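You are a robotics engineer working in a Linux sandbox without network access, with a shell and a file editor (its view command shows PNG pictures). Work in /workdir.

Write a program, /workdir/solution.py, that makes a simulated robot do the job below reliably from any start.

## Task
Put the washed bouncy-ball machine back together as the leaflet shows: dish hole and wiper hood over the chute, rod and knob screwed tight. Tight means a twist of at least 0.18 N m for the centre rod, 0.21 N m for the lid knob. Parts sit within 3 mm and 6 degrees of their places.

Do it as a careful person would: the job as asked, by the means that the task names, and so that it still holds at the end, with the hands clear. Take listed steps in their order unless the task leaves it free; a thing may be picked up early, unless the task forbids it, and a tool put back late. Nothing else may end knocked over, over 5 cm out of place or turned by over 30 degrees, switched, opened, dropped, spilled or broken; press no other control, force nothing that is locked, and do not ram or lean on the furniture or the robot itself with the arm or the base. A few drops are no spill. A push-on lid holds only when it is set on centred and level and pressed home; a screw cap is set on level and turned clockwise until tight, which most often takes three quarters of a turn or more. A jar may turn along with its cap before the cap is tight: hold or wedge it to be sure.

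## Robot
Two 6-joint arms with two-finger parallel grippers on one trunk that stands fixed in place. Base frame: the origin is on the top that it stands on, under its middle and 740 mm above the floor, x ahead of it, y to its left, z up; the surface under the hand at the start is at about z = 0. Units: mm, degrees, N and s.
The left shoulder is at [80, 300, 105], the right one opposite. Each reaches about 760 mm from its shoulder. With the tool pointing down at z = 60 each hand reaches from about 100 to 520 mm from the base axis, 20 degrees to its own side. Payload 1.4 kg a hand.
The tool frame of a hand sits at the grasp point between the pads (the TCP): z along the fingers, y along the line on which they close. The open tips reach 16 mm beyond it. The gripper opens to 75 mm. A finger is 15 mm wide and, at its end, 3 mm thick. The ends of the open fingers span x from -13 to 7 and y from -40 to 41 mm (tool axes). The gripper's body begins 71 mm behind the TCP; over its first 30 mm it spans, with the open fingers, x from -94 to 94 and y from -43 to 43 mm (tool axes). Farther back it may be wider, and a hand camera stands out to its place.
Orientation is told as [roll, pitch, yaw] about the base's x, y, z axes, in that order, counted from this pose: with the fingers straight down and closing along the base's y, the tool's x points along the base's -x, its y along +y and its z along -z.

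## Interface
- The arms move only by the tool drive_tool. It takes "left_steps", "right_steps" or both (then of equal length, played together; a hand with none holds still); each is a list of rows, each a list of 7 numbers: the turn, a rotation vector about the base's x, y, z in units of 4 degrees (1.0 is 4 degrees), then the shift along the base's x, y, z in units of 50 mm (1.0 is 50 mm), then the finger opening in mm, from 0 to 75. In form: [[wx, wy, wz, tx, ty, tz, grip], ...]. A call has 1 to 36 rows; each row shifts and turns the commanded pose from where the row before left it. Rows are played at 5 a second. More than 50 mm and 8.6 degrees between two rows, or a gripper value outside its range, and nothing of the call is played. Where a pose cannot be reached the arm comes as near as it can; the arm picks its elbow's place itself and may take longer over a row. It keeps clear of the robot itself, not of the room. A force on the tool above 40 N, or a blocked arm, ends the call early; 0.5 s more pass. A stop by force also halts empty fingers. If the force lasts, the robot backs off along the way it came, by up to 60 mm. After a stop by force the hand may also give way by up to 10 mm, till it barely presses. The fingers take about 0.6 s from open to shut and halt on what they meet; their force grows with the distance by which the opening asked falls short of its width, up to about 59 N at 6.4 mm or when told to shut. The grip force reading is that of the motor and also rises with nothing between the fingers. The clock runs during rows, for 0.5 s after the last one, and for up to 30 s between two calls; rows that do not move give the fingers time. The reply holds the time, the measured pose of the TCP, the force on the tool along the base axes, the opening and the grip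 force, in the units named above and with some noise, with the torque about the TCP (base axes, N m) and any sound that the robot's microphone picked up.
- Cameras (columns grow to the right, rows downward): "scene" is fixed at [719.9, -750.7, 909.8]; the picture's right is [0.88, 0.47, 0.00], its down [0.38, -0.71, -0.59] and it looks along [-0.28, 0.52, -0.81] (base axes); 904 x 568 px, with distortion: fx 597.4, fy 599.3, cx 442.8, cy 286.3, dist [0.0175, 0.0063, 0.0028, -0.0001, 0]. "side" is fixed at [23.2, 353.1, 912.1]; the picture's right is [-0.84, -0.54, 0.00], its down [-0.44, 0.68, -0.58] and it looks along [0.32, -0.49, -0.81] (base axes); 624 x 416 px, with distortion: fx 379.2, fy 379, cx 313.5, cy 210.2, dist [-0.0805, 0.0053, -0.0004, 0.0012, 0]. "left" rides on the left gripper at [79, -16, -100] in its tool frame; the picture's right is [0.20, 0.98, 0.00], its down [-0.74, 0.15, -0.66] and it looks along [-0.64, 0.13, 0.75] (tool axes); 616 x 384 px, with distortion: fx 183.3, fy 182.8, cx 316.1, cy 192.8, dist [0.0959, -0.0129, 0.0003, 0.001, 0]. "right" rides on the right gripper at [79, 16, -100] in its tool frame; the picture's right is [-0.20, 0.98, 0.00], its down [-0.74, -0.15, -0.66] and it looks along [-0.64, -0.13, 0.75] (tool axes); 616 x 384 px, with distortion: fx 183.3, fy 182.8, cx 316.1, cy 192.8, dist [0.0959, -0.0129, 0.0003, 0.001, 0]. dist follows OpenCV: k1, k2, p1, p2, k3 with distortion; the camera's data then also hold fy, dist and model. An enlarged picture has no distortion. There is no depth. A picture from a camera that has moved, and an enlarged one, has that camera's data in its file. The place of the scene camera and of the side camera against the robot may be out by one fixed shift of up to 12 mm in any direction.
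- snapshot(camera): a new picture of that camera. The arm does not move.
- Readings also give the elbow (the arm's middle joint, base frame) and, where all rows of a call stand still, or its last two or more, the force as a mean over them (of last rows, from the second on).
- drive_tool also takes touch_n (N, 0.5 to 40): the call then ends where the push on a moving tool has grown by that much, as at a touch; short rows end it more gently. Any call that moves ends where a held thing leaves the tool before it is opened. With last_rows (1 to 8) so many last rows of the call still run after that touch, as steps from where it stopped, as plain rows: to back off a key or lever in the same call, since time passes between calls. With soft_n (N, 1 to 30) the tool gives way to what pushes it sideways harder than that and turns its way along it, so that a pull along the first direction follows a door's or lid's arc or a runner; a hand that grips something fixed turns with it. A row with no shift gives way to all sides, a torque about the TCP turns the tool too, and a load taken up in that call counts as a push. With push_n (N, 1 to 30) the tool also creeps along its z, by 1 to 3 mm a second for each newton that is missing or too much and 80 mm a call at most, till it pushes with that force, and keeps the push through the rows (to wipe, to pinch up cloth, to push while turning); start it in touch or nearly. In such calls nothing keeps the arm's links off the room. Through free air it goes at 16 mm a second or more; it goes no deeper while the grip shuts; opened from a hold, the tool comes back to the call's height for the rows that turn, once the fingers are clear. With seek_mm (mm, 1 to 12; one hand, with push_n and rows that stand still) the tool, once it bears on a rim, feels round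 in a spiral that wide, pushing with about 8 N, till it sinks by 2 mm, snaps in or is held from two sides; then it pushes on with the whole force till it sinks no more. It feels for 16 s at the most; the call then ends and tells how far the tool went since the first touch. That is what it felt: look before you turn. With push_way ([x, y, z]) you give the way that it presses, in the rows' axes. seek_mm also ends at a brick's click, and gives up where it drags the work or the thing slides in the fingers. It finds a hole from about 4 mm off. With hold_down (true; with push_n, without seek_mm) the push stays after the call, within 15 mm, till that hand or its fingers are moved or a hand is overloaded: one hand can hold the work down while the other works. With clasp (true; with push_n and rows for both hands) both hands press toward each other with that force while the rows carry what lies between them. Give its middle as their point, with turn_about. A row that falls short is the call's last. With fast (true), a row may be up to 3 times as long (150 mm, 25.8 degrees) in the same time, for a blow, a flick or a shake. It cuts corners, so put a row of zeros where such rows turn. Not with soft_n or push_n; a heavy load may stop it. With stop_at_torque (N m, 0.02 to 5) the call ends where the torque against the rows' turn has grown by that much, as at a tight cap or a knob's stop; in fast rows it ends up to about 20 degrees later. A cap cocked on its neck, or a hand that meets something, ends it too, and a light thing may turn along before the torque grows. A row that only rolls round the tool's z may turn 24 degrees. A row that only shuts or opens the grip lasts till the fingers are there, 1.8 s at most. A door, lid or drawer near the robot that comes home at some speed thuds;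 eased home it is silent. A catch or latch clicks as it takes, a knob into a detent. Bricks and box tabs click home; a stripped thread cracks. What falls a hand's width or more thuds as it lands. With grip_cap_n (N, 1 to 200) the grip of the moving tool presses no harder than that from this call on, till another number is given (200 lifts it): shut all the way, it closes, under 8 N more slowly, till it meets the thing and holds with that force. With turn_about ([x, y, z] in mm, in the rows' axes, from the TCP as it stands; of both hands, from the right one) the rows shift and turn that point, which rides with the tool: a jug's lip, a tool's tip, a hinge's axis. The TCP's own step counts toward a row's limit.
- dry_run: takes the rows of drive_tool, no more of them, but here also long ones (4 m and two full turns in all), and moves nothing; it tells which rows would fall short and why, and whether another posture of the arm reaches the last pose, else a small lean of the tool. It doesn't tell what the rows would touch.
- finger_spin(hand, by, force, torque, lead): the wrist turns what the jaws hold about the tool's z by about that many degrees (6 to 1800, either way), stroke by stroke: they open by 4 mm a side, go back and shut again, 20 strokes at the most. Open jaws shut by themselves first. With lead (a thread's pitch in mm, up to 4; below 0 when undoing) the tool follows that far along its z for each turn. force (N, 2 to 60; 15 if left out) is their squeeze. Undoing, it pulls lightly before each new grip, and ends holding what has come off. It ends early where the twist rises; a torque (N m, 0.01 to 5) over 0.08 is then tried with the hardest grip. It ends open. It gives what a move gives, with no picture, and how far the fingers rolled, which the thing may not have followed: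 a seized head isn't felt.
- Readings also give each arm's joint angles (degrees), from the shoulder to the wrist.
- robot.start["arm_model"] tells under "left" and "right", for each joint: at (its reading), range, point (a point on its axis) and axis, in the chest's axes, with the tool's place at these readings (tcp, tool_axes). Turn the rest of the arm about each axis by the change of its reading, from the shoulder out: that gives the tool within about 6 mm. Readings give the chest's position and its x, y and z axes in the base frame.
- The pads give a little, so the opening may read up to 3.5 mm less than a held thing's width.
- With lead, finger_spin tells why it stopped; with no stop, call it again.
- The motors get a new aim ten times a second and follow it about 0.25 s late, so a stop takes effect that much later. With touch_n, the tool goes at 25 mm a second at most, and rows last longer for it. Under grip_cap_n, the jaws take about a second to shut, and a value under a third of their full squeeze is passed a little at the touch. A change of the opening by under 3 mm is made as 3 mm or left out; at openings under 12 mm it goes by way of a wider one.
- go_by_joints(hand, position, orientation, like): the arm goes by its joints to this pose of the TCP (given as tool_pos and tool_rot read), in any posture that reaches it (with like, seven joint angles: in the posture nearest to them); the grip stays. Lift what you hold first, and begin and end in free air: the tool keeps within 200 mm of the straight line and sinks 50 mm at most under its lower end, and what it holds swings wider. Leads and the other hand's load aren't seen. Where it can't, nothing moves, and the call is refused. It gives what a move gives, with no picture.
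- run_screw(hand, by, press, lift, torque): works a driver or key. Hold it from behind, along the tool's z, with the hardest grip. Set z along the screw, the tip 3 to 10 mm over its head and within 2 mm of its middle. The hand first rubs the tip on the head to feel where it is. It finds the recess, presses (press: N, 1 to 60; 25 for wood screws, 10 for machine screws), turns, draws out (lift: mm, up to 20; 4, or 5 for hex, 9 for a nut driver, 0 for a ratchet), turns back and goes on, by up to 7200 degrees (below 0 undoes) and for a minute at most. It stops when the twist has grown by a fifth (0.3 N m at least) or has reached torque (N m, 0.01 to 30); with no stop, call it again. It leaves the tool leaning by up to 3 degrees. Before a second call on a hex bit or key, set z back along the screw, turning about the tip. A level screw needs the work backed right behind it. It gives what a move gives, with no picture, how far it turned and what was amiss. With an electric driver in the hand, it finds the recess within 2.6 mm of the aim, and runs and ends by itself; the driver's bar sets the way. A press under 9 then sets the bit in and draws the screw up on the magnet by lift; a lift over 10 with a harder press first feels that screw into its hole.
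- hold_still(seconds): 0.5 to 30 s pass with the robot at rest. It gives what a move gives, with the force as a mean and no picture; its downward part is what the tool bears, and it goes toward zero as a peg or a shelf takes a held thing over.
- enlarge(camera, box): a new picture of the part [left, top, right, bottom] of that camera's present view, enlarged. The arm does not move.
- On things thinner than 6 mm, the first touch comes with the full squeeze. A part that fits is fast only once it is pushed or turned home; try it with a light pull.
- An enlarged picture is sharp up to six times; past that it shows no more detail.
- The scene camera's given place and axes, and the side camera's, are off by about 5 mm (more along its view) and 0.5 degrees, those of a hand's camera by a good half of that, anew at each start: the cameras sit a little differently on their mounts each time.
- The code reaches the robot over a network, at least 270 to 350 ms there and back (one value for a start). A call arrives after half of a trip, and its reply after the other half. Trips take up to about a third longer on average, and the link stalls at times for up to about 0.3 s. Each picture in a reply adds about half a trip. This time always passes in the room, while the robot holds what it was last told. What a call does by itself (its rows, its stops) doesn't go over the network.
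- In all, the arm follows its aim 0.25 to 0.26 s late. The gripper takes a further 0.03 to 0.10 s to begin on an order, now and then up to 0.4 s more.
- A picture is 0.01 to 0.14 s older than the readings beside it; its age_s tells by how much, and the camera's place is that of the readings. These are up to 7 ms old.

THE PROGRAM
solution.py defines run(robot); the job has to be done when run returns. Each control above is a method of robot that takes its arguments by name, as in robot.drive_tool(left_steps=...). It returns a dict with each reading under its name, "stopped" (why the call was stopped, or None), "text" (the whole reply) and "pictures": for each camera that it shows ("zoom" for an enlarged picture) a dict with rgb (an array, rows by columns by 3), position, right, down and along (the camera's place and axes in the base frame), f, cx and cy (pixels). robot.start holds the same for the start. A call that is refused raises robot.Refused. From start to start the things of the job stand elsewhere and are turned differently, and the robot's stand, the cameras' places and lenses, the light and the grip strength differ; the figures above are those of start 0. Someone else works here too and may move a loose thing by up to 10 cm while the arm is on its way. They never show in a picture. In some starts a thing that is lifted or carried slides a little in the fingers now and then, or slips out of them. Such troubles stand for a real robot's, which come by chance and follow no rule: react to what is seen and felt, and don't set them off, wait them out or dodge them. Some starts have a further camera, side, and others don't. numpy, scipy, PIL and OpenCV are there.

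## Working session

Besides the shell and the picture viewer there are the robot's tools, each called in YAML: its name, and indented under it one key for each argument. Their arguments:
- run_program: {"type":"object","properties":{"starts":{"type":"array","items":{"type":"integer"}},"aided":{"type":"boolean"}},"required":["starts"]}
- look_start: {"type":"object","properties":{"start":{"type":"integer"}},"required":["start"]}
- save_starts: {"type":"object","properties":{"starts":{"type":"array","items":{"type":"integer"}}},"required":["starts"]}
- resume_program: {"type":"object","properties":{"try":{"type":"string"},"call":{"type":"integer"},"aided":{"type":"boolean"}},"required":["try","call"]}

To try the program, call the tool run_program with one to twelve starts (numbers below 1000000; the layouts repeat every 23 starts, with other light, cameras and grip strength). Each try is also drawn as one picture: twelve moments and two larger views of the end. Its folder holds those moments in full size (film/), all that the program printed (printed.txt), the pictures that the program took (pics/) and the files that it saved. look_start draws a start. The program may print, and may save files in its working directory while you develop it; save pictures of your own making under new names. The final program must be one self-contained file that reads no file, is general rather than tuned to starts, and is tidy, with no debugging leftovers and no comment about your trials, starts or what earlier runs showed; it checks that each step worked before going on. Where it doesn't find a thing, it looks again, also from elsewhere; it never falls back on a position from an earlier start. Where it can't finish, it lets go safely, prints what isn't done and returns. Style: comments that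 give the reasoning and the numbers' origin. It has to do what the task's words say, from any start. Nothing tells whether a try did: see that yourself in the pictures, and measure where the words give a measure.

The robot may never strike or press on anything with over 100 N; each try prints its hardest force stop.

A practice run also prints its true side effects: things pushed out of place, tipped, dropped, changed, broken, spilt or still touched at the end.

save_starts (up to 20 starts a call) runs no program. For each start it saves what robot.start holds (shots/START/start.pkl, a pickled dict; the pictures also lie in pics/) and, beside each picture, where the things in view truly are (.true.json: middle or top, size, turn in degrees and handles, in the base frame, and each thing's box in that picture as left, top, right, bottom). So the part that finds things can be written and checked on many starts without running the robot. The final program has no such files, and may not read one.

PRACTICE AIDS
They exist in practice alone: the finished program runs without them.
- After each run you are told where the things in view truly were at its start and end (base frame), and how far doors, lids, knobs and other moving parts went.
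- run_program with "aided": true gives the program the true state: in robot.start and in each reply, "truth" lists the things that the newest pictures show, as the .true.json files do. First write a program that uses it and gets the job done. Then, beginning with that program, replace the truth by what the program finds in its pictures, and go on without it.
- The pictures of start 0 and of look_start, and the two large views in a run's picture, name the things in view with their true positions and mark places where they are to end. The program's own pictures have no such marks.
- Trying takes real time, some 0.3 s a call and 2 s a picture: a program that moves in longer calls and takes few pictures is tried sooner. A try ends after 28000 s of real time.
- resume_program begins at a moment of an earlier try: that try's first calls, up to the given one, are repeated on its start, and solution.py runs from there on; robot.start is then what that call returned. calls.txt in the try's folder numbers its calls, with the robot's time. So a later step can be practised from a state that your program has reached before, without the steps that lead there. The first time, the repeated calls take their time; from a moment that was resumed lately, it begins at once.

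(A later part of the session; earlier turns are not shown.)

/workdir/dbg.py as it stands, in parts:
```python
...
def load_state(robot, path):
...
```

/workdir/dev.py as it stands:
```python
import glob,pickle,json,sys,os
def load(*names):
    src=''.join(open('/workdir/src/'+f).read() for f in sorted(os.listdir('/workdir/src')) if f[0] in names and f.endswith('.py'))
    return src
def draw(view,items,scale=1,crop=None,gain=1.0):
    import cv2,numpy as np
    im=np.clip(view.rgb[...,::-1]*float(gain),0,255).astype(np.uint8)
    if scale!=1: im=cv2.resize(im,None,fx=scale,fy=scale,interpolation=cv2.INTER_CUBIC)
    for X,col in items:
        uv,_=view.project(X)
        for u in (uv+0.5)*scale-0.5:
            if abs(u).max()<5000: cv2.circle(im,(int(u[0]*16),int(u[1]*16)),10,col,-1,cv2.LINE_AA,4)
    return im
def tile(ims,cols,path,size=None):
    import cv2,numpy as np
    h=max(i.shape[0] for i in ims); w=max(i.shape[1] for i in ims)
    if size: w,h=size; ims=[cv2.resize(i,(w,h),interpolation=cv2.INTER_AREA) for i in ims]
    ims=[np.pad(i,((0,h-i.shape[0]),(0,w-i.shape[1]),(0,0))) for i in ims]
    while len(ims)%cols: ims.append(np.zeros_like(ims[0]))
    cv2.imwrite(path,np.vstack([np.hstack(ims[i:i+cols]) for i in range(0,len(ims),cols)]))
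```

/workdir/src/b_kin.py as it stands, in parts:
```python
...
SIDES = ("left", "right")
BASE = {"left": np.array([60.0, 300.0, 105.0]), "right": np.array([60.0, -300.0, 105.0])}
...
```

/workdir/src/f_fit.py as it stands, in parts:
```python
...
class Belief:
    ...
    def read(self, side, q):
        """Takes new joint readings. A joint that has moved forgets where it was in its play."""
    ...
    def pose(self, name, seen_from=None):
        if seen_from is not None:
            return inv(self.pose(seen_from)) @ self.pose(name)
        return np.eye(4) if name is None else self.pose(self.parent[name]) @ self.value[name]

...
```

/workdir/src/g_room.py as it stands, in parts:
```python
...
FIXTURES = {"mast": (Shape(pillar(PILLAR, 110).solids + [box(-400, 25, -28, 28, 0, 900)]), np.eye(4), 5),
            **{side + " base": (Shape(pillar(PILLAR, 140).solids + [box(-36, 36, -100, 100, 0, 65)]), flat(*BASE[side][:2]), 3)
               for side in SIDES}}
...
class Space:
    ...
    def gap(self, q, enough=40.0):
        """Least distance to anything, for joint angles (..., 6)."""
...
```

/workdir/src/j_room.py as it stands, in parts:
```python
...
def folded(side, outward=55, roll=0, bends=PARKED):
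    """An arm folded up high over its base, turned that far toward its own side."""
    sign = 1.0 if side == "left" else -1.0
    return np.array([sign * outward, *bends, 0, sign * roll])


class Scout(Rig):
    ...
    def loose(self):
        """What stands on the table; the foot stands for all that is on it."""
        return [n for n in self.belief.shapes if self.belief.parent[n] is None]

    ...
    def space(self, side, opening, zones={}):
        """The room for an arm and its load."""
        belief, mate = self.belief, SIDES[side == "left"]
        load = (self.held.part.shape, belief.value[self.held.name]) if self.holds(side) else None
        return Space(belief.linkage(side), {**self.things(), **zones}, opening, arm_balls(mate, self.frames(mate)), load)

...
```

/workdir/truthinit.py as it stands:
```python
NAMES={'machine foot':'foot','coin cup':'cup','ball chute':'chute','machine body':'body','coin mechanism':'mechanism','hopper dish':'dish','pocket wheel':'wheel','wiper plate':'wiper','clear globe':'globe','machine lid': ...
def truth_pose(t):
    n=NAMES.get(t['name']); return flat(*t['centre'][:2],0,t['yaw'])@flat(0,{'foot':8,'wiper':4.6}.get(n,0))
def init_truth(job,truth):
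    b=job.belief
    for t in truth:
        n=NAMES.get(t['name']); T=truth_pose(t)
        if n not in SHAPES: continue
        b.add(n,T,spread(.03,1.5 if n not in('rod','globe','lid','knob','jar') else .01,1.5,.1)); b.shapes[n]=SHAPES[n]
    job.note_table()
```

```bash
cd /workdir; grep "== SURVEY" runs/033_start161/log.txt; cat dbg.py | head -120; cat src/j_room.py; ls runs/033_start161 runs/033_start161/o runs/033_start161/pics | head -120
```

```text
== SURVEY whee err[-0.7 -7.2  0. ] yaw-0.4 tilt0.0/0.0; jar err[ 9.2 -7.9 -0.2] yaw43.8 tilt0.1/0.0; leaf ; body err[ 5.2 -8.8 -0. ] yaw-0.1 tilt0.2/0.0; lid err[-2.9 -9.6 -0.4] yaw0.1 tilt0.0/0.0; foot err[ 0.9 -6.2  0.1] yaw-1.3 tilt0.0/0.0; dish err[ 5.5 -5.3 -0. ] yaw-0.9 tilt0.0/0.0; wipe err[ 1.1 -9.4 -0.4] yaw-0.9 tilt0.0/0.0; cup err[ 1.9 -8.4 -0.2] yaw-1.0 tilt0.0/0.0; knob err[  0.3 -12.8  -0.4] yaw-6.6 tilt0.0/0.0; glob err[ -1.5 -11.8   0.2] yaw-7.1 tilt0.1/0.0; chut err[ 4.2 -3.  -0.6] yaw-0.2 tilt0.0/0.0; mech err[ 3.6 -7.9 -0.2] yaw-0.5 tilt0.0/0.0; rod err[-532.1  626.    -0.5] yaw1.5 tilt0.0/0.0
# ---- debugging wrapper (never part of the final program)
import pickle, time, traceback, os
np.set_printoptions(precision=2, suppress=True, linewidth=200)
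LOG = open('log.txt', 'w')
def log(*a):
    print(*a, file=LOG, flush=True)
class Spy:
    def __init__(self, robot, n=0):
        self._r, self.n, self.truth, self.start, self.t = robot, n, {}, robot.start, 0
        self.Refused = robot.Refused
        self._note(robot.start)
    def _note(self, r):
        for t in r.get('truth', []): self.truth[NAMES.get(t['name'], t['name'])] = dict(t, n=self.n)
        self.t = r.get('t', self.t)
    def __getattr__(self, k):
        f = getattr(self._r, k)
        def g(**kw):
            r = f(**kw); self.n += 1; self._note(r)
            if k != 'enlarge':
                s = 'left' if 'left_steps' in kw or kw.get('hand') == 'left' else 'right'
                log('  #%d t%.0f %s %s n%d %s' % (self.n, self.t, k[:4], s[0], len(kw.get(s + '_steps', ())), {a: b for a, b in kw.items() if 'steps' not in a} or ''),
                    r.get(s + '_tool_pos'), 'F', r.get(s + '_force'), 'M', r.get(s + '_wrist_torque'), 'w', r.get(s + '_width'), r.get('stopped') or '', r.get('sound') or '')
                extra = [l for l in r['text'].split('\n') if l.strip() and not l.startswith(('left_', 'right_', 'chest', 't:', 'truth')) and 'joints allow' not in l and 'every row is in' not in l]
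                if extra: log('     TEXT', ' | '.join(extra)[:400])
            return r
        return g
def true_err(job, n, old=False):
    t = job.robot.truth.get(n)
    if t is None or (t['n'] != job.robot.n and not old) or n not in SHAPES: return ''
    T = job.belief.pose(n); c = apply(T, SHAPES[n].middle)
    return 'err%s yaw%.1f tilt%.1f/%.1f' % (np.round(c - t['centre'], 1), wrap(yaw_of(T) - t['yaw'], 360 / PARTS[n].fold if n in PARTS else 360), tilt_of(T), t.get('tilt', 0))
def true_seat(job, n):
    t, f = job.robot.truth.get(n), job.robot.truth.get('foot')
    if t is None or f is None: return ''
    F = truth_pose(f); S = F @ raised(PARTS[n].seat, -PARTS[n].thread * (n in job.machine))
    d = F[:3, :3].T @ (np.array(t['centre']) - apply(S, SHAPES[n].middle))
    return 'TRUE %s yaw %.0f tilt %.0f (#%d)' % (np.round(d, 1), wrap(t['yaw'] - f['yaw'], 360 / PARTS[n].fold), t.get('tilt', 0), t['n'])
SAVE = dict(pics=True, views=False)
_see = Scout.see
_fitted = Belief.fitted
LAST = {}
def fitted(self, view, names, wide=True):
    trial, sights = _fitted(self, view, names, wide)
    LAST.update({s.thing: (s.match, len(s.pts)) for s in sights}); return trial, sights
Belief.fitted = fitted
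def see(self, v, names, *a, **k):
    before = self.belief.copy(); t0 = time.process_time(); LAST.clear()
    if SAVE['views']:
        os.makedirs('v', exist_ok=True)
        b = before.copy(); b.shapes = {n: (None if n in SHAPES else s) for n, s in b.shapes.items()}
        open('v/%04d.pkl' % self.robot.n, 'wb').write(dumb((b, [dict(vars(w), smooth=None, fields={}) for w in (v, *k.get('more', ()))], names, self.robot.truth)))
    out = _see(self, v, names, *a, **k)
    wide = k.get('keep') is False
    rel = true_seat(self, self.held.name) if self.held and 'foot' in names and not wide else ''
    if rel:
        d = twist_to(self.held.part.seat @ self.held.put, self.belief.pose(self.held.name, 'foot')); rel += ' BELIEF %s' % np.round(d[[3, 4, 5, 2, 0, 1]], 1)
    log(' see #%d %s %.1fs' % (self.robot.n, '+'.join(w.camera[:-4] for w in (v, *k.get('more', ()))), time.process_time() - t0),
        '; '.join('%s%s %.2f/%d%s' % (n[:4], {True: '', False: '!!', None: '?'}[s], *LAST.get(n, (0, 0)), ' ' + true_err(self, n) if i < 1 and not rel and not wide else '') for i, (n, s) in enumerate(out.items()) if (not wide and (i == 0 or s is not None)) or s is False or (s and LAST[n][0] < .5)), rel)
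    if SAVE['pics']:
        os.makedirs('o', exist_ok=True)
        for i, w in enumerate((v, *k.get('more', ()))):
            im = np.clip(w.rgb[..., ::-1] * 1.0, 0, 255).astype(np.uint8)
            for b, col in ((before, (0, 0, 255)), (self.belief, (0, 255, 255))):
                for n in names:
                    pts, _ = b.outline(w, n, 200)
                    for u in w.project(apply(b.pose(n), pts))[0]:
                        cv2.circle(im, (int(u[0] * 16), int(u[1] * 16)), 9, col, -1, cv2.LINE_AA, 4)
            cv2.imwrite('o/%04d%s.jpg' % (self.robot.n, 'abc'[i - 1] if i else ''), im, [1, 85])
    return out
Scout.see = see
def traced(name):
    f = getattr(Job, name)
    def g(self, *a, **k):
        log('>> %s #%d' % (name, self.robot.n), *[getattr(x, 'name', None) or (x if isinstance(x, str) else '') for x in a])
        try: r = f(self, *a, **k)
        except Trouble as e:
            if not getattr(e, 'told', 0): log('!! TROUBLE in %s: %r' % (name, e)); e.told = 1
            raise
        if r is not None: log('<< %s' % name, r)
        if name in ('insert', 'release', 'tighten', 'square_up'): log('  ', a[0].name, true_seat(self, a[0].name), 'belief yaw %.1f' % yaw_of(self.belief.value[a[0].name]))
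        return r
    setattr(Job, name, g)
for _n in ('pick', 'insert', 'release', 'put_down', 'tighten', 'square_up', 'survey', 'find', 'fell_in', 'sway', 'approach', 'recover', 'next_leg', 'clear_off'):
    if hasattr(Job, _n): traced(_n)
_play = Rig.play
def play(self, side, aims, **k):
    r = _play(self, side, aims, **k)
    if not r and SAVE.get('lag'): log('       lag', np.round(twist_to(self.aim[side], tool_of(side, self.reply)), 1))
    return r
Rig.play = play
def save_state(job, tag):
    keep = {k: v for k, v in vars(job).items() if k != 'robot'}
    if job.held: keep['held'] = copy.copy(job.held); keep['held'].part = None
    b = keep['belief'] = job.belief.copy()
    b.shapes = {n: (None if n in SHAPES else s) for n, s in b.shapes.items()}
    pickle.dump((job.robot.n, job.robot.truth, dumb(keep)), open('state_%s.pkl' % tag, 'wb'))
    log('== state %s at call %d' % (tag, job.robot.n))
class _P(pickle.Pickler):
    def reducer_override(self, o):
        if type(o).__name__ in ('Belief', 'Shape', 'Hull', 'Lathe', 'Leg', 'Grasp', 'View'): return (dict, ({'__cls': type(o).__name__, **vars(o)},))
        return NotImplemented
def dumb(o):
    import io
    f = io.BytesIO(); _P(f).dump(o); return f.getvalue()
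def undumb(o):
    if isinstance(o, dict):
        d = {k: undumb(v) for k, v in o.items()}
        if '__cls' in d:
            x = object.__new__(globals()[d.pop('__cls')]); x.__dict__.update(d); return x
        return d
    if isinstance(o, list): return [undumb(v) for v in o]
    if isinstance(o, tuple): return tuple(undumb(v) for v in o)
    return o
def load_state(robot, path):
    n, truth, keep = pickle.load(open(path, 'rb'))
    job = object.__new__(Job); job.__dict__.update(undumb(pickle.loads(keep)))
    job.belief.shapes = {n: SHAPES.get(n, s) for n, s in job.belief.shapes.items()}
    if job.held: job.held.part = PARTS[job.held.name]
    if robot is not None:
        job.robot = Spy(robot, n); job.robot.truth = {**truth, **job.robot.truth}


# ---------------------------------------------------------------- looking and moving about

SEEN, SURE = 0.43, 0.75  # share of edges found: chance gives up to about 0.4, a true fit 0.5 to 0.95
SHIFT = 100  # mm by which someone may move a thing


PARKED, PEERING = (-25, 68, 80), (-15, 82, 84)  # shoulder, elbow and wrist: out of the way, and looking at the table


def folded(side, outward=55, roll=0, bends=PARKED):
    """An arm folded up high over its base, turned that far toward its own side."""
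    sign = 1.0 if side == "left" else -1.0
    return np.array([sign * outward, *bends, 0, sign * roll])


class Scout(Rig):
    def __init__(self, robot):
        super().__init__(robot)
        self.machine = ["foot"]
        self.table = box(0, 800, -700, 700, -100, 100)  # till the things on it are known

    def group(self, name):
        """The things that move with this one."""
        return list(self.machine) if name in self.machine else [name]

    def envelope(self, name):
        """Corners of the hull round a thing and all that moves with it, in its own frame."""
        X = np.vstack([SHAPES[name].corners] + [apply(self.belief.value[n], SHAPES[n].corners) for n in self.group(name)[1:]])
        return X[ConvexHull(X).vertices]

    def loose(self):
        """What stands on the table; the foot stands for all that is on it."""
        return [n for n in self.belief.shapes if self.belief.parent[n] is None]

    def seated(self, part, short=0):
        """Is it within the task's 3 mm and 6 degrees, or that many mm short of it? Sideways the look is rough,
        but a part can only be down this far inside its guides, and they leave it less than 2 mm of play."""
        T = self.belief.pose(part.name, "foot")
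        miss = (T - part.seat)[:3, 3]
        return (norm(miss[:2]) < 5 and -2.2 < miss[2] < 2.2 + short and tilt_of(T) < 3.5
                and (part.fold == ROUND or abs(wrap(yaw_of(T), 360 / part.fold)) < 4.5))

    def note_table(self):
        """Whatever lies between the things and the robot's bases is surely table."""
        X = np.vstack([apply(self.belief.pose(n), SHAPES[n].corners) for n in self.loose()] + list(BASE.values()))
        self.table = Hull([(x, y, z) for x, y, _ in X for z in (-100, 100)])

    def around(self, names, camera):
        """Points round these things, as far out as they may be off."""
        belief = self.belief
        doubt = max(np.sqrt(np.trace(belief.cov(n, camera + " eye")[3:, 3:])) for n in names)
        X = np.vstack([apply(belief.pose(n), belief.shapes[n].corners) for n in names])
        return np.vstack([X + d for d in np.vstack([np.eye(3), -np.eye(3)]) * (3 + 2 * doubt)])

    def judge(self, belief, views, names, wide=True):
        """The belief fitted to pictures, the share of each thing's edges that the best of them bears out, and
        a merit for choosing between two fits, in which a bold outline counts for more than a faint seam."""
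        trial, sights = belief.fitted(views, names, wide)
        scores, merits = {}, {}
        for view, name in itertools.product(views, names):
            # The machine is judged as a whole, since most of its parts show little.
            mine = [s for s in sights if s.view is view and s.thing in (self.group(name) if name == "foot" else [name])]
            count = sum(len(s.pts) for s in mine)
            if count > 25:
                # Glass shows only some of its edges, by chance as well as in a true fit.
                score = sum(len(s.pts) * s.match for s in mine) / count * (1.4 if belief.shapes[name].clear else 1)
                scores[name] = max(scores.get(name, 0), score)
                merits[name] = merits.get(name, 0) + score + sum(len(s.pts) * s.bold for s in mine) / count
        return trial, scores, merits

    def refit(self, views, names):
        """The wide search may be drawn to a shadow, so after a poor fit things are also fitted from where they
        are. The first of several pictures leads the search, so they are also tried the other way round."""
        best, several = self.judge(self.belief, views, names), len(views) > 1
        if several or min(best[1].values(), default=1) <= SURE:
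            for order, wide in [(views, False)] + several * [(views[::-1], True)]:
                other = self.judge(self.belief, order, names, wide)
                if sum(other[2].get(n, 0) - merit for n, merit in best[2].items()) > 0.05:
                    best = other
        return best

    def jolt(self, belief, name, size=1):
        """Allows for a slide between the pads, or for a nudge on the table."""
        side = belief.parent[name]
        R = axes_of(belief.pose(side))
        belief.blur(name, size ** 2 * (R @ np.diag(np.square([1, 5, 2, 7, 0.3, 7])) @ R.T if side else spread(0.03, 4, 4, 0.1)))

    def forget(self, name):
        self.belief.attach(name, None)
        self.belief.shapes.pop(name, None)

    def see(self, view, names, keep=True, more=()):
        """Fits things to a picture, or to more at once. Those that aren't borne out are left as they were.

        Tells for each whether it is there, or None where too little of it is in sight.
        """
        for name in set(names) - set(SIDES):
            self.belief.blur(name, spread(0.03, 0.08, 0.08, 0.03))
        views = [*more, view]
        trial, scores, merits = self.refit(views, names)
        parent = self.belief.parent
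        weak = [n for n in scores if n in PARTS and (parent[n] in SIDES or parent[n] is None and scores[n] < SURE)]
        if weak and keep:
            shaken = self.belief.copy()
            for name in weak:
                self.jolt(shaken, name)
            _, second, better = self.judge(shaken, views, names)
            weak = [n for n in weak if second.get(n, 0) > SEEN and better[n] > merits[n] + 0.1]
            for name in weak:
                self.jolt(self.belief, name)
            if weak:
                trial, scores, _ = self.refit(views, names) if more else self.judge(self.belief, views, names)
        there = {n: bool(scores[n] > SEEN) if n in scores else None for n in names}
        if keep:
            right = [n for n in names if there[n] and not (n in self.machine and there.get("foot") is False)]
            if right:
                self.belief = trial if False not in there.values() else self.refit(views, right)[0]
        return there

    def look(self, camera, names, X=None):
        return self.see(self.photo(camera, self.around(names, camera) if X is None else X), names)

    def cameras(self, side=None):
        """This hand's camera first, then the fixed ones; a parked hand looks away from the work."""
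        cameras = [camera for camera in self.lenses if camera not in SIDES or not self.parked(camera)]
        return sorted(cameras, key=lambda camera: (camera != side, camera in SIDES))

    def in_sight(self, camera, names):
        """The share of these things that a camera could see now."""
        return self.belief.in_view(self.masked(View(camera + " eye", self.lenses[camera])), names)

    def space(self, side, opening, zones={}):
        """The room for an arm and its load."""
        belief, mate = self.belief, SIDES[side == "left"]
        load = (self.held.part.shape, belief.value[self.held.name]) if self.holds(side) else None
        return Space(belief.linkage(side), {**self.things(), **zones}, opening, arm_balls(mate, self.frames(mate)), load)

    def things(self, without=()):
        belief = self.belief
        without = (*SIDES, *without, *(m for n in belief.shapes if belief.parent[n] in SIDES for m in self.group(n)))
        things = {n: (shape, belief.pose(n), 0 if n in self.machine else 2 if n in PARTS else 4)
                  for n, shape in belief.shapes.items() if n not in without}
        if "leaflet" in things:
            things["wall"] = (WALL, belief.pose("leaflet"), 0)
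        return things

    def wary_space(self, side):
        """The room that is left wherever a part may have been moved to meanwhile."""
        zones = {}
        for name in set(self.loose()) & set(PARTS):
            T = flat(*self.belief.pose(name)[:2, 3])
            X = apply(inv(T) @ self.belief.pose(name), self.envelope(name))
            zones[name + " zone"] = (pillar(round(np.hypot(*X[:, :2].T).max() + SHIFT, -1), round(X[:, 2].max(), -1)), T, -10)
        if not set(PARTS) <= set(self.belief.shapes):
            zones["unknown zone"] = (pillar(1000, SHAPES["foot"].high[2]), np.eye(4), 0)
        return self.space(side, self.grip[side] or self.width(side), zones)

    def travel(self, side, q, wary=False):
        if np.abs(q - self.belief.q[side]).max() < 1:
            return
        near = self.space(side, self.grip[side] or self.width(side))
        for space, keep in [(self.wary_space(side), 20)] * wary + [(near, 25), (near, 10)]:
            corners = space.route(self.belief.q[side], q, self.rng, keep)
            if corners is not None:
                stopped = self.follow(side, corners)
                if stopped:
                    raise Trouble("the %s arm was stopped on its way: %s" % (side, stopped))
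                return
        raise Trouble("no free way for the %s arm" % side)

    def above(self, side, T, target=None):
        """Joint angles of a safe pose over T, if possible with the target well inside the hand's picture."""
        out = unit((T[:3, 3] - BASE[side]) * [1, 1, 0])
        # High up, the arm can only point outward.
        moves = np.array([(up, lean, back) for up in range(0, 320, 20) for lean in range(-40, 61, 10)
                          for back in range(-80, 241, 40)], float)
        poses = np.array([twisted(T, np.r_[np.cross(out, UP) * lean, UP * up - out * back]) for up, lean, back in moves])
        cost = np.abs(moves) @ [1, 2, 1.2]
        if target is not None:
            eyes = poses @ self.belief.value[side + " eye"]
            x = np.einsum("nij,ni->nj", eyes[:, :3, :3], target - eyes[:, :3, 3])
            cost += 15 * np.maximum(0, np.degrees(np.arctan2(np.abs(x[:, :2]), x[:, 2:])) - [45, 32]).sum(1)
        q, room = self.belief.linkage(side).joints(poses[np.argsort(cost)])
        space, q = self.wary_space(side), q[room > 6]
        for i in range(0, len(q), 30):
            free = np.flatnonzero(space.gap(q[i:i + 30]) > 22)
            if len(free):
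                return q[i + free[0]]
        return None

    def rise(self, side, name=None):
        q = self.above(side, self.belief.pose(side), name and self.belief.pose(name)[:3, 3])
        if q is not None:
            self.travel(side, q)

    def wake(self):
        """Nothing is known of the table yet, so the hands first go straight up, above all but the leaflet."""
        for side in SIDES:
            T = self.belief.pose(side)
            out = unit((T[:3, 3] - BASE[side]) * [1, 1, 0])
            self.glide(side, twisted(T, np.r_[np.cross(out, UP) * 35, UP * (250 - T[2, 3])]), pace=15)
            self.follow(side, [self.belief.q[side], folded(side)])

    def parked(self, side):
        return np.abs(self.belief.q[side] - folded(side)).max() < 5

    def park(self, side):
        if not self.parked(side):
            self.rise(side)
            self.travel(side, folded(side), wary=True)
runs/033_start161:
calls.txt
film
film.png
lags.pkl
log.txt
o
pics
printed.txt
solution.py
state_0043.pkl
state_0044.pkl
state_0045.pkl
state_0046.pkl
state_0048.pkl
state_0050.pkl
state_0052.pkl
state_0054.pkl
state_0056.pkl
state_0058.pkl
state_0060.pkl
state_0062.pkl
state_0064.pkl
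state_0066.pkl
v

runs/033_start161/o:
0005.jpg
0006.jpg
0007.jpg
0024.jpg
0025.jpg
0026.jpg
0032.jpg
0036.jpg
0040.jpg
0044.jpg
0045.jpg
0046.jpg
0047.jpg
0048.jpg
0049.jpg
0050.jpg
0051.jpg
0052.jpg
0053.jpg
0054.jpg
0055.jpg
0056.jpg
0057.jpg
0058.jpg
0059.jpg
0060.jpg
0061.jpg
0062.jpg
0063.jpg
0064.jpg
0065.jpg
0066.jpg
0067.jpg
0068.jpg

runs/033_start161/pics:
000_left.json
000_left.png
000_right.json
000_right.png
000_scene.json
000_scene.png
000_side.json
000_side.png
007_zoom.json
007_zoom.png
008_zoom.json
008_zoom.png
009_zoom.json
009_zoom.png
010_zoom.json
010_zoom.png
011_zoom.json
011_zoom.png
012_zoom.json
012_zoom.png
014_zoom.json
014_zoom.png
015_zoom.json
015_zoom.png
016_zoom.json
016_zoom.png
018_zoom.json
018_zoom.png
019_zoom.json
019_zoom.png
021_zoom.json
021_zoom.png
022_zoom.json
022_zoom.png
023_zoom.json
023_zoom.png
025_zoom.json
025_zoom.png
026_zoom.json
026_zoom.png
028_zoom.json
028_zoom.png
029_zoom.json
029_zoom.png
030_zoom.json
030_zoom.png
031_zoom.json
031_zoom.png
032_zoom.json
032_zoom.png
034_zoom.json
034_zoom.png
035_zoom.json
035_zoom.png
036_zoom.json
036_zoom.png
037_zoom.json
```

```bash
cd /workdir; cat > /tmp/t.py <<'E'
import sys, os
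os.chdir('/tmp'); 
exec(open('/workdir/replay.py').read()) if False else None
E
cat replay.py; cat prog_full.py; cat mk.py; sed -n 120,200p dbg.py; ls runs/033_start161/pics | tail -70 | grep png | tr '\n' ' '; cat runs/033_start161/calls.txt | sed -n 28,50p | cut -c1-200
```

```text
"""Offline: redo saved `see` calls.  from replay import *"""
import dev,pickle,glob,time,os,sys
exec(dev.load(*'abcdefghijklmnop')); exec(open('/workdir/truthinit.py').read())
_s=open('/workdir/dbg.py').read(); exec(_s[_s.index('class _P('):_s.index('def load_state')])
np.set_printoptions(precision=2,suppress=True,linewidth=200)
def load_see(path):
    b,views,names,truth=undumb(pickle.load(open(path,'rb')))
    b.shapes={n:SHAPES.get(n,s) for n,s in b.shapes.items()}
    for s in SIDES:
        w=b.shapes[s].high[1]*2-60; b.shapes[s]=make_fingers(round(w))
    out=[]
    for d in views:
        v=object.__new__(View); v.__dict__.update(d); v.fields={}
        v.smooth=cv2.GaussianBlur(v.rgb.astype(np.float32)+25,(0,0),0.9); out.append(v)
    return b,out,names,truth
def overlay(v,beliefs,names):
    im=v.rgb[...,::-1].copy()
    for b,col in zip(beliefs,((0,0,255),(0,255,255),(255,255,0))):
        for n in names:
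            pts,_=b.outline(v,n,300)
            for u in v.project(apply(b.pose(n),pts))[0]: cv2.circle(im,(int(u[0]*16),int(u[1]*16)),9,col,-1,cv2.LINE_AA,4)
    return im
_spot = Finder.spot
def spot(self, camera, names):
    t0 = time.process_time(); n0 = self.robot.n
    missing = _spot(self, camera, names)
    log('>> spot #%d-%d %s %.0fs' % (n0, self.robot.n, camera, time.process_time() - t0), 'missing', [m[:4] for m in missing],
        '| found', '; '.join(n[:4] + ' ' + (true_err(self, n, True)) for n in names if n not in missing))
    return missing
Finder.spot = spot
_next = Job.next_leg
def next_leg(self):
    save_state(self, '%04d' % self.robot.n); t0 = time.process_time()
    leg = _next(self)
    if leg: log('== LEG #%d' % self.robot.n, leg.name, leg.side, 'g', leg.g, 'lean', leg.grasp.lean, 'low', leg.grasp.low, 'w', leg.grasp.width, 'cost %.1f' % leg.cost,
        'sweep %d' % leg.sweep if leg.sweep else 'seat' if leg.spot is None else np.r_[leg.spot[:2, 3], yaw_of(leg.spot)].round(), '%.0fs' % (time.process_time() - t0))
    return leg
Job.next_leg = next_leg
_survey = Job.survey
def survey(self):
    _survey(self)
    log('== SURVEY', '; '.join(n[:4] + ' ' + true_err(self, n, True) for n in self.loose() if n in SHAPES))
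Job.survey = survey
_run = run
def run(robot):
    SAVE['views'] = START >= 0
    try: _run(Spy(robot))
    except Exception:
        log(traceback.format_exc()); print('ERR', traceback.format_exc().split('\n')[-2][-100:])
_seek = Finder.seek
def seek(self, camera, name, hints):
    t0 = time.process_time(); n0 = self.robot.n
    score, belief = _seek(self, camera, name, hints)
    T = belief.pose(name) if belief else np.eye(4)
    log('>> seek #%d-%d %s %s %.0fs score %.2f' % (n0, self.robot.n, camera, name, time.process_time() - t0, score), apply(T, SHAPES[name].middle).round(), 'yaw %.0f tilt %.0f' % (yaw_of(T), tilt_of(T)),
        'truth', {k: v for k, v in self.robot.truth.get(name, {}).items() if k in ('centre', 'yaw', 'tilt')})
    return score, belief
Finder.seek = seek
_mis = Finder.misjudged
def misjudged(self, view, name):
    before = self.lead.get(name, 1); r = _mis(self, view, name)
    if before <= 0.1: log('>> misjudged #%d %s %s lead %.3f -> %.3f' % (self.robot.n, view.camera[:-4], name, before, self.lead.get(name, 1)), r)
    return r
Finder.misjudged = misjudged
import sys,dev
src=dev.load(*'abcdefghijklmnop')
if len(sys.argv)>1: src+=open('/workdir/truthinit.py').read()+open('/workdir/dbg.py').read()+open(sys.argv[1]).read()
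compile(src,'solution.py','exec')
open('/workdir/solution.py','w').write(src)
print(len(src.split('\n')),'lines')
        job.robot = Spy(robot, n); job.robot.truth = {**truth, **job.robot.truth}
    return job

LAGS = []
_note_lag = Rig.note_lag
def note_lag(self, side):
    held = self.held.name if self.holds(side) else None
    LAGS.append((self.robot.n, side, self.aim[side], self.belief.q[side], held, held and self.belief.value[held], self.wrench(side), self.lag[side]))
    pickle.dump(LAGS, open('lags.pkl', 'wb'))
    return _note_lag(self, side)
Rig.note_lag = note_lag
START = int(os.getcwd().split('start')[-1]) if 'start' in os.getcwd() else -1
044_zoom.png 045_zoom.png 046_zoom.png 047_zoom.png 049_zoom.png 050_zoom.png 051_zoom.png 052_zoom.png 054_zoom.png 055_zoom.png 056_zoom.png 058_zoom.png 060_zoom.png 062_zoom.png 064_zoom.png 065_zoom.png 066_zoom.png 067_zoom.png 068_zoom.png 070_zoom.png 071_zoom.png 072_zoom.png 073_zoom.png 074_zoom.png 076_zoom.png 077_zoom.png 078_zoom.png 079_zoom.png 080_zoom.png 081_zoom.png 083_zoom.png 084_zoom.png 085_zoom.png 086_zoom.png 087_zoom.png 28 60.6 s enlarge
29 61.5 s enlarge
30 70.2 s drive_tool
31 71.2 s drive_tool
32 71.6 s enlarge
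33 80.5 s enlarge
34 81.2 s enlarge
35 81.9 s enlarge
36 82.6 s enlarge
37 86.9 s enlarge
38 87.7 s enlarge
39 88.5 s enlarge
40 89.3 s enlarge
41 92.4 s enlarge
42 93.1 s enlarge
43 93.8 s enlarge
44 124.3 s enlarge
45 154.8 s enlarge
46 185.2 s enlarge
47 215.7 s enlarge
48 217.4 s enlarge
49 221.9 s enlarge
50 222.5 s enlarge
```

View /workdir/runs/033_start161/pics/000_scene.png

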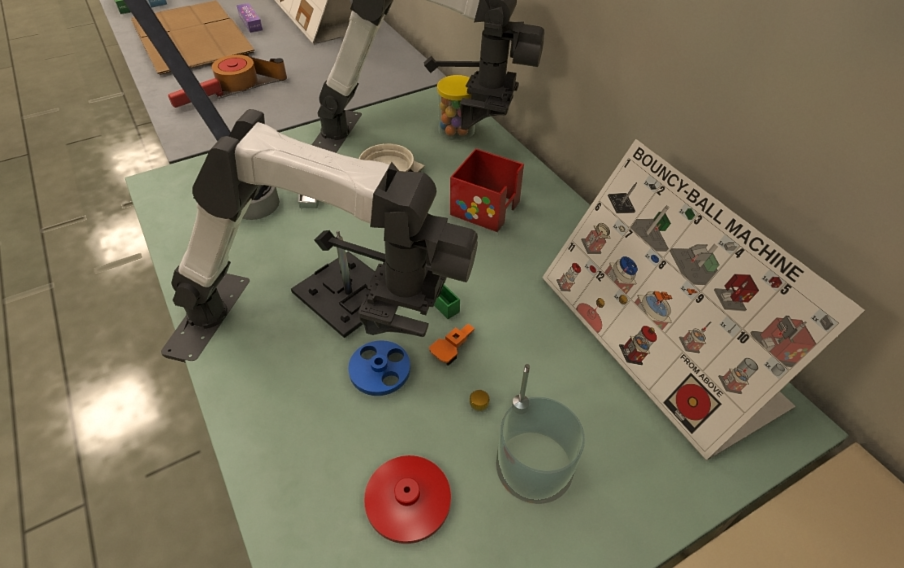

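View /workdir/runs/033_start161/o/0040.jpg

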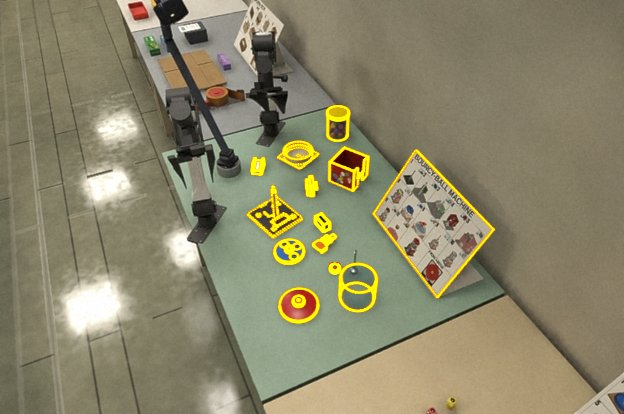

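```bash
cd /workdir; cat > /tmp/t.py <<'E'
exec(open('replay.py').read())
_s=open('/workdir/dbg.py').read(); exec(_s[_s.index('def load_state'):_s.index('LAGS = []')])
job=load_state(None,'runs/033_start161/state_0043.pkl')
print(job.belief.pose('rod')[:3,3], job.witness, job.belief.q)
for n,(s,T,p) in FIXTURES.items(): print(n,T[:3,3],s.low,s.high,p)
print(BASE)
for side in SIDES:
    sp=job.space(side,75)
    print(side, sp.gap(job.belief.q[side]), sp.gap(folded(side)))
for n in job.loose(): print(n, job.belief.pose(n)[:3,3].round())
E
python3 - < /tmp/t.py; cat src/g_room.py; ls -la runs/033_start161/pics | sed -n 1,200p | grep "05[0-9]_zoom.png\|04[0-9]_zoom.png"
```

```text
[110.89 289.02  -0.  ] {'rod': 'side'} {'left': array([-64.98, -14.73,  81.17,  84.25,  -0.24,  39.67]), 'right': array([-55.71, -24.62,  67.01,  80.12,  -1.09,  -0.06])}
mast [0. 0. 0.] [-400.  -48.    0.] [ 48.  48. 900.] 5
left base [ 60. 300.   0.] [ -48. -100.    0.] [ 48. 100. 140.] 3
right base [  60. -300.    0.] [ -48. -100.    0.] [ 48. 100. 140.] 3
{'left': array([ 60., 300., 105.]), 'right': array([  60., -300.,  105.])}
left [-4.94] [-1.66]
right [48.24] [48.7]
wheel [ 402. -338.    0.]
jar [355. 381.   0.]
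leaflet [ 853. -142.    0.]
body [486. 111.  -0.]
lid [ 513. -537.   -0.]
foot [ 294. -198.   -0.]
dish [244. 174.  -0.]
wiper [ 513. -254.    0.]
cup [ 472. -177.   -0.]
knob [ 579. -363.    0.]
globe [ 680. -442.    0.]
chute [111.  47.  -0.]
mechanism [371. -10.  -0.]
rod [111. 289.  -0.]


# ---------------------------------------------------------------- keeping clear
# The robot is taken as balls (x, y, z, radius), sized from enlarged pictures of it.

def ball_row(a, b, radius, count):
    return np.c_[np.linspace(a, b, count), np.full(count, float(radius))]


def finger_balls():
    """One finger, its gripping face at y = 0. Rows: z, x of the slanted back edge, thickness."""
    rows = ((14, -6, 3.5), (10.5, -9.5, 4), (7, -13, 4.5), (3, -17, 5), (-2, -22, 6), (-7, -27, 7), (-13, -33, 9),
            (-20, -41, 11), (-29, -51, 15), (-40, -64, 20), (-54, -94, 23))
    return np.vstack([ball_row((7.5 - t / 2, t / 2, z), (back + t / 2, t / 2, z), 0.55 * t,
                               int((7.5 - back - t) / (0.85 * t)) + 2) for z, back, t in rows])


FINGER = finger_balls()
LINK_BALLS = {
    1: ball_row((0, 0, 0), (0, 0, 264), 43, 9),
    2: np.vstack([ball_row((-10, 0, 10), (-50, 0, 50), 50, 2), ball_row((-60, 0, 90), (-60, 0, 245), 38, 5)]),
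    3: np.array([[-35.0, 0, 30, 38], [-65, 0, 74, 44]]),
    4: ball_row((0, 0, -5), (0, 0, 20), 35, 2),
}
CAMERA_Y = {"left": -17.0, "right": 17.0}


@functools.lru_cache(500)
def hand_balls(side, width):
    palm = [ball_row((-80, y, -74), (-2, y, -74), 14, 6) for y in (-30, -10, 10, 30)]
    palm.append(ball_row((-3, -30, -90), (-3, 30, -90), 14, 4))
    y = CAMERA_Y[side]
    bulk = np.vstack(palm + [ball_row((-44, 0, -98), (-44, 0, -130), 31, 3), [[-82, 0, -95, 19]],
                             ball_row((-8, 0.3 * y, -120), (70, y, -113), 6.5, 10), [[86, y, -109, 16]]])
    # Only the fingers are known to the millimetre.
    return np.vstack([(FINGER + [0, width / 2, 0, 0]) * [1, s, 1, 1] for s in (1, -1)] + [bulk + [0, 0, 0, 2]])


def cover(shape, gap=14.0):
    """Small balls all over a shape's surface."""
    if not hasattr(shape, "balls"):
        grid = np.stack(np.meshgrid(*[np.linspace(a, b, int((b - a) / 4) + 2)
                                      for a, b in zip(shape.low, shape.high)]), -1).reshape(-1, 3)
        pts = np.vstack([shape.pts, grid[np.abs(shape.distance(grid)) < 2]])
        pts = pts[np.unique(np.floor(pts / gap), axis=0, return_index=True)[1]]
        shape.balls = np.c_[pts, np.full(len(pts), 3.0)]
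    return shape.balls


def carried(T, balls):
    """Balls moved by poses (..., 4, 4)."""
    centres = balls[:, :3] @ np.swapaxes(T[..., :3, :3], -1, -2) + T[..., None, :3, 3]
    return np.concatenate([centres, np.broadcast_to(balls[:, 3:], centres.shape[:-1] + (1,))], -1)


def gap_to(shape, T, balls, enough=40.0):
    """Least distance from each set of balls (..., n, 4) to a shape; exact only below enough."""
    rows = balls.reshape(-1, 4).T
    X = T[:3, :3].T @ (rows[:3] - T[:3, 3:])
    d = np.maximum(X - shape.high[:, None], shape.low[:, None] - X).max(0) - rows[3]
    near = np.flatnonzero(d < enough)
    if len(near):
        d[near] = shape.distance(X[:, near].T) - rows[3, near]
    return d.reshape(balls.shape[:-1]).min(-1)


def gap_between(a, b):
    d = np.sqrt(sum((a[..., :, None, k] - b[..., None, :, k]) ** 2 for k in range(3)))
    return (d - a[..., :, None, 3] - b[..., None, :, 3]).min((-1, -2))


@functools.lru_cache(None)
def wide_hand(side):
    """The hand as the robot's own check against itself takes it, mapped out with dry runs."""
    return np.array([[80, CAMERA_Y[side], -120, 20], [-53, 0, -97, 78]]
                    + [b for s in (1, -1) for b in ([-3, 41 * s, -11, 16], [-10, 32 * s, -68, 36])], float)


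def arm_balls(side, frames):
    return np.concatenate([carried(frames[k], b) for k, b in {**LINK_BALLS, 6: wide_hand(side)}.items()], -2)


@functools.lru_cache(None)
def pillar(radius, top):
    return Shape([Lathe([(0, 0), (radius, 0), (radius, top), (0, top)])])


PILLAR = 48  # mm of radius
# The camera mast stands on the base's origin and leans back; each arm stands on a short pillar and a plate.
FIXTURES = {"mast": (Shape(pillar(PILLAR, 110).solids + [box(-400, 25, -28, 28, 0, 900)]), np.eye(4), 5),
            **{side + " base": (Shape(pillar(PILLAR, 140).solids + [box(-36, 36, -100, 100, 0, 65)]), flat(*BASE[side][:2]), 3)
               for side in SIDES}}
TRUNK = np.vstack([ball_row((-21, 0, 0), (-21, 0, 600), 15, 20)]
                  + [ball_row(b * [1, 1, 0], b + 4 * UP, 57, 4) for b in BASE.values()])


class Space:
    """Where one arm may be, given the things in the room, its grip and what it carries."""

    def __init__(self, linkage, things, width, other=None, load=None):
        """things: {name: (shape, pose, extra distance)}; other: the other arm's balls; load: (shape, pose in hand)."""
        self.linkage, self.side, self.frames, self.things = linkage, linkage.side, linkage.frames, {**FIXTURES, **things}
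        self.hand, self.other, self.load = hand_balls(self.side, width), other, load
        corners = [(apply(T, shape.corners), pad) for shape, T, pad in self.things.values()]
        self.boxes = np.array([(X.min(0) - pad, X.max(0) + pad) for X, pad in corners])
        if load is not None:
            self.hand = np.vstack([self.hand, carried(load[1], cover(load[0]))])

    def gap(self, q, enough=40.0):
        """Least distance to anything, for joint angles (..., 6)."""
        q = np.atleast_2d(q)
        frames = self.frames(q)
        hand = carried(frames[6], self.hand)
        links = {k: carried(frames[k], b) for k, b in LINK_BALLS.items()}
        wrist = np.concatenate([hand, links[3], links[4]], -2)
        whole = np.concatenate([wrist, links[1], links[2]], -2)
        d = (wrist[..., 2] - wrist[..., 3]).min(-1)
        # With the wrist right over the first joint, the arm would whip round.
        d = np.minimum(d, ((frames[4] - frames[0])[:, :3, 3] * frames[0][:, :3, 0]).sum(-1) - 45)
        # Only the balls that come near a thing's box at all are measured against it.
        low, high = (whole[..., :3] - whole[..., 3:]).min(0).T, (whole[..., :3] + whole[..., 3:]).max(0).T
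        near = ((low < self.boxes[:, 1, :, None] + enough) & (high > self.boxes[:, 0, :, None] - enough)).all(1)
        for (name, (shape, T, pad)), balls in zip(self.things.items(), near):
            if name == self.side + " base" or name.endswith(" zone"):
                balls[wrist.shape[1]:] = False
            if balls.any():
                d = np.minimum(d, gap_to(shape, T, whole[:, balls], enough + pad) - pad)
        wide = carried(frames[6], wide_hand(self.side))
        d = np.minimum(d, np.minimum(gap_between(wide, links[1]), gap_between(wide, TRUNK)) - 3)
        if self.other is not None:
            outer = np.concatenate([hand[:, 2 * len(FINGER)::2], arm_balls(self.side, frames)], -2)
            d = np.minimum(d, gap_between(outer, self.other) - 5)
        return d

    def free_line(self, a, b, margin):
        """Is the straight way in joint angles free? margin(q) is the distance to be kept at q."""
        sweep = np.abs(b - a) @ [9, 9, 7, 4.5, 3.5, 2.5]  # mm that a degree of each joint moves the hand, at most
        q = np.linspace(a, b, int(sweep / 14) + 2)
        for part in (q[2::5], q):
            if len(part) and (self.gap(part) < margin(part)).any():
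                return False
            if self.load is not None and ((self.frames(part)[6] @ self.load[1])[:, 2, 2] < self.upright).any():
                return False
        return True

    def level_way(self, start, end):
        """Joint angles that carry the load quite level from over one place on the table to over another, or None."""
        a, b = start[:2, 3], end[:2, 3]
        yaw, turn = yaw_of(start), wrap(yaw_of(end) - yaw_of(start))
        for z, turn, straight in itertools.product((LIFT, 70, 100, 130), (turn, turn - np.copysign(360, turn)), (0, 0.4, 0.8)):
            corners = np.array([(*a, LIFT, yaw), (*a, z, yaw), (*a + straight * (b - a), z, yaw),
                                (*b, z, yaw + turn), (*b, LIFT, yaw + turn)])
            way = np.array([flat(*c + t * (d - c)) for c, d in zip(corners, corners[1:])
                            for t in ease(int(norm(d - c) / 4) + 2)])
            q, room = self.linkage.joints(way @ inv(self.load[1]))
            if room.min() > 2 and np.abs(np.diff(q, axis=0)).max() < 15:
                # Near either end the way may be as tight as that end is.
                gap = self.gap(q, 10)
                ends = [gap[k] - 1.5 + 0.1 * np.linalg.norm(way[:, :2, 3] - way[k, :2, 3], axis=1) for k in (0, -1)]
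                if (gap > np.minimum(6, np.min(ends, 0))).all():
                    return q
        return None

    def route(self, a, b, rng, keep=25.0):
        """Joint angles of the corners of a free way from a to b, or None."""
        ends = np.array([a, b])
        end_gap, end_at = self.gap(ends), self.frames(ends)[6][:, :3, 3]
        if self.load is not None:
            self.upright = min(0.8, (self.frames(ends)[6] @ self.load[1])[:, 2, 2].min() - 0.05)

        def margin(q):
            # Near either end the way may be as tight as that end is.
            far = np.linalg.norm(self.frames(q)[6][:, None, :3, 3] - end_at, axis=-1)
            return np.minimum(keep, (np.minimum(0.8 * end_gap, end_gap - 1) + 0.12 * far).min(-1))

        if self.free_line(a, b, margin):
            return [a, b]
        # Two trees of free lines, grown from the ends toward samples round the straight way, till they meet.
        length = lambda d: np.abs(d) @ [1, 1, 0.8, 0.5, 0.4, 0.25]
        low, high = JOINT_RANGE[self.side]
        trees = [[[a]], [[b]]]
        for wide in np.repeat([12, 25, 45], 2):
            via = a + rng.uniform(-0.1, 1.1, (150, 1)) * (b - a) + rng.normal(size=(150, 6)) * wide * [0.7, 1, 1, 1, 0.8, 0.8]
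            via = np.clip(via, low + [4, 50, 35, 4, 4, 4], high - 4)
            via = via[self.gap(via) > keep + 5]
            for v in sorted(via, key=lambda v: length(v - a) + length(v - b))[:25]:
                ways = []
                for tree in trees:
                    tries = sorted(tree[1:], key=lambda way: length(way[-1] - v))[:1]
                    way = next((way for way in tree[:1] + tries if self.free_line(way[-1], v, margin)), None)
                    if way is not None:
                        tree.append(way + [v])
                        ways.append(way)
                if len(ways) == 2:
                    return ways[0] + [v] + ways[1][::-1]
        return None
-rw-r--r-- 1 agent agent 373201 Jan  1  1970 041_zoom.png
-rw-r--r-- 1 agent agent 343426 Jan  1  1970 042_zoom.png
-rw-r--r-- 1 agent agent 333429 Jan  1  1970 044_zoom.png
-rw-r--r-- 1 agent agent 333650 Jan  1  1970 045_zoom.png
-rw-r--r-- 1 agent agent 661297 Jan  1  1970 046_zoom.png
-rw-r--r-- 1 agent agent 507635 Jan  1  1970 047_zoom.png
-rw-r--r-- 1 agent agent 537197 Jan  1  1970 049_zoom.png
-rw-r--r-- 1 agent agent 513264 Jan  1  1970 050_zoom.png
-rw-r--r-- 1 agent agent 413223 Jan  1  1970 051_zoom.png
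-rw-r--r-- 1 agent agent 374473 Jan  1  1970 052_zoom.png
-rw-r--r-- 1 agent agent 379992 Jan  1  1970 054_zoom.png
-rw-r--r-- 1 agent agent 375341 Jan  1  1970 055_zoom.png
-rw-r--r-- 1 agent agent 513596 Jan  1  1970 056_zoom.png
-rw-r--r-- 1 agent agent 514314 Jan  1  1970 058_zoom.png
```

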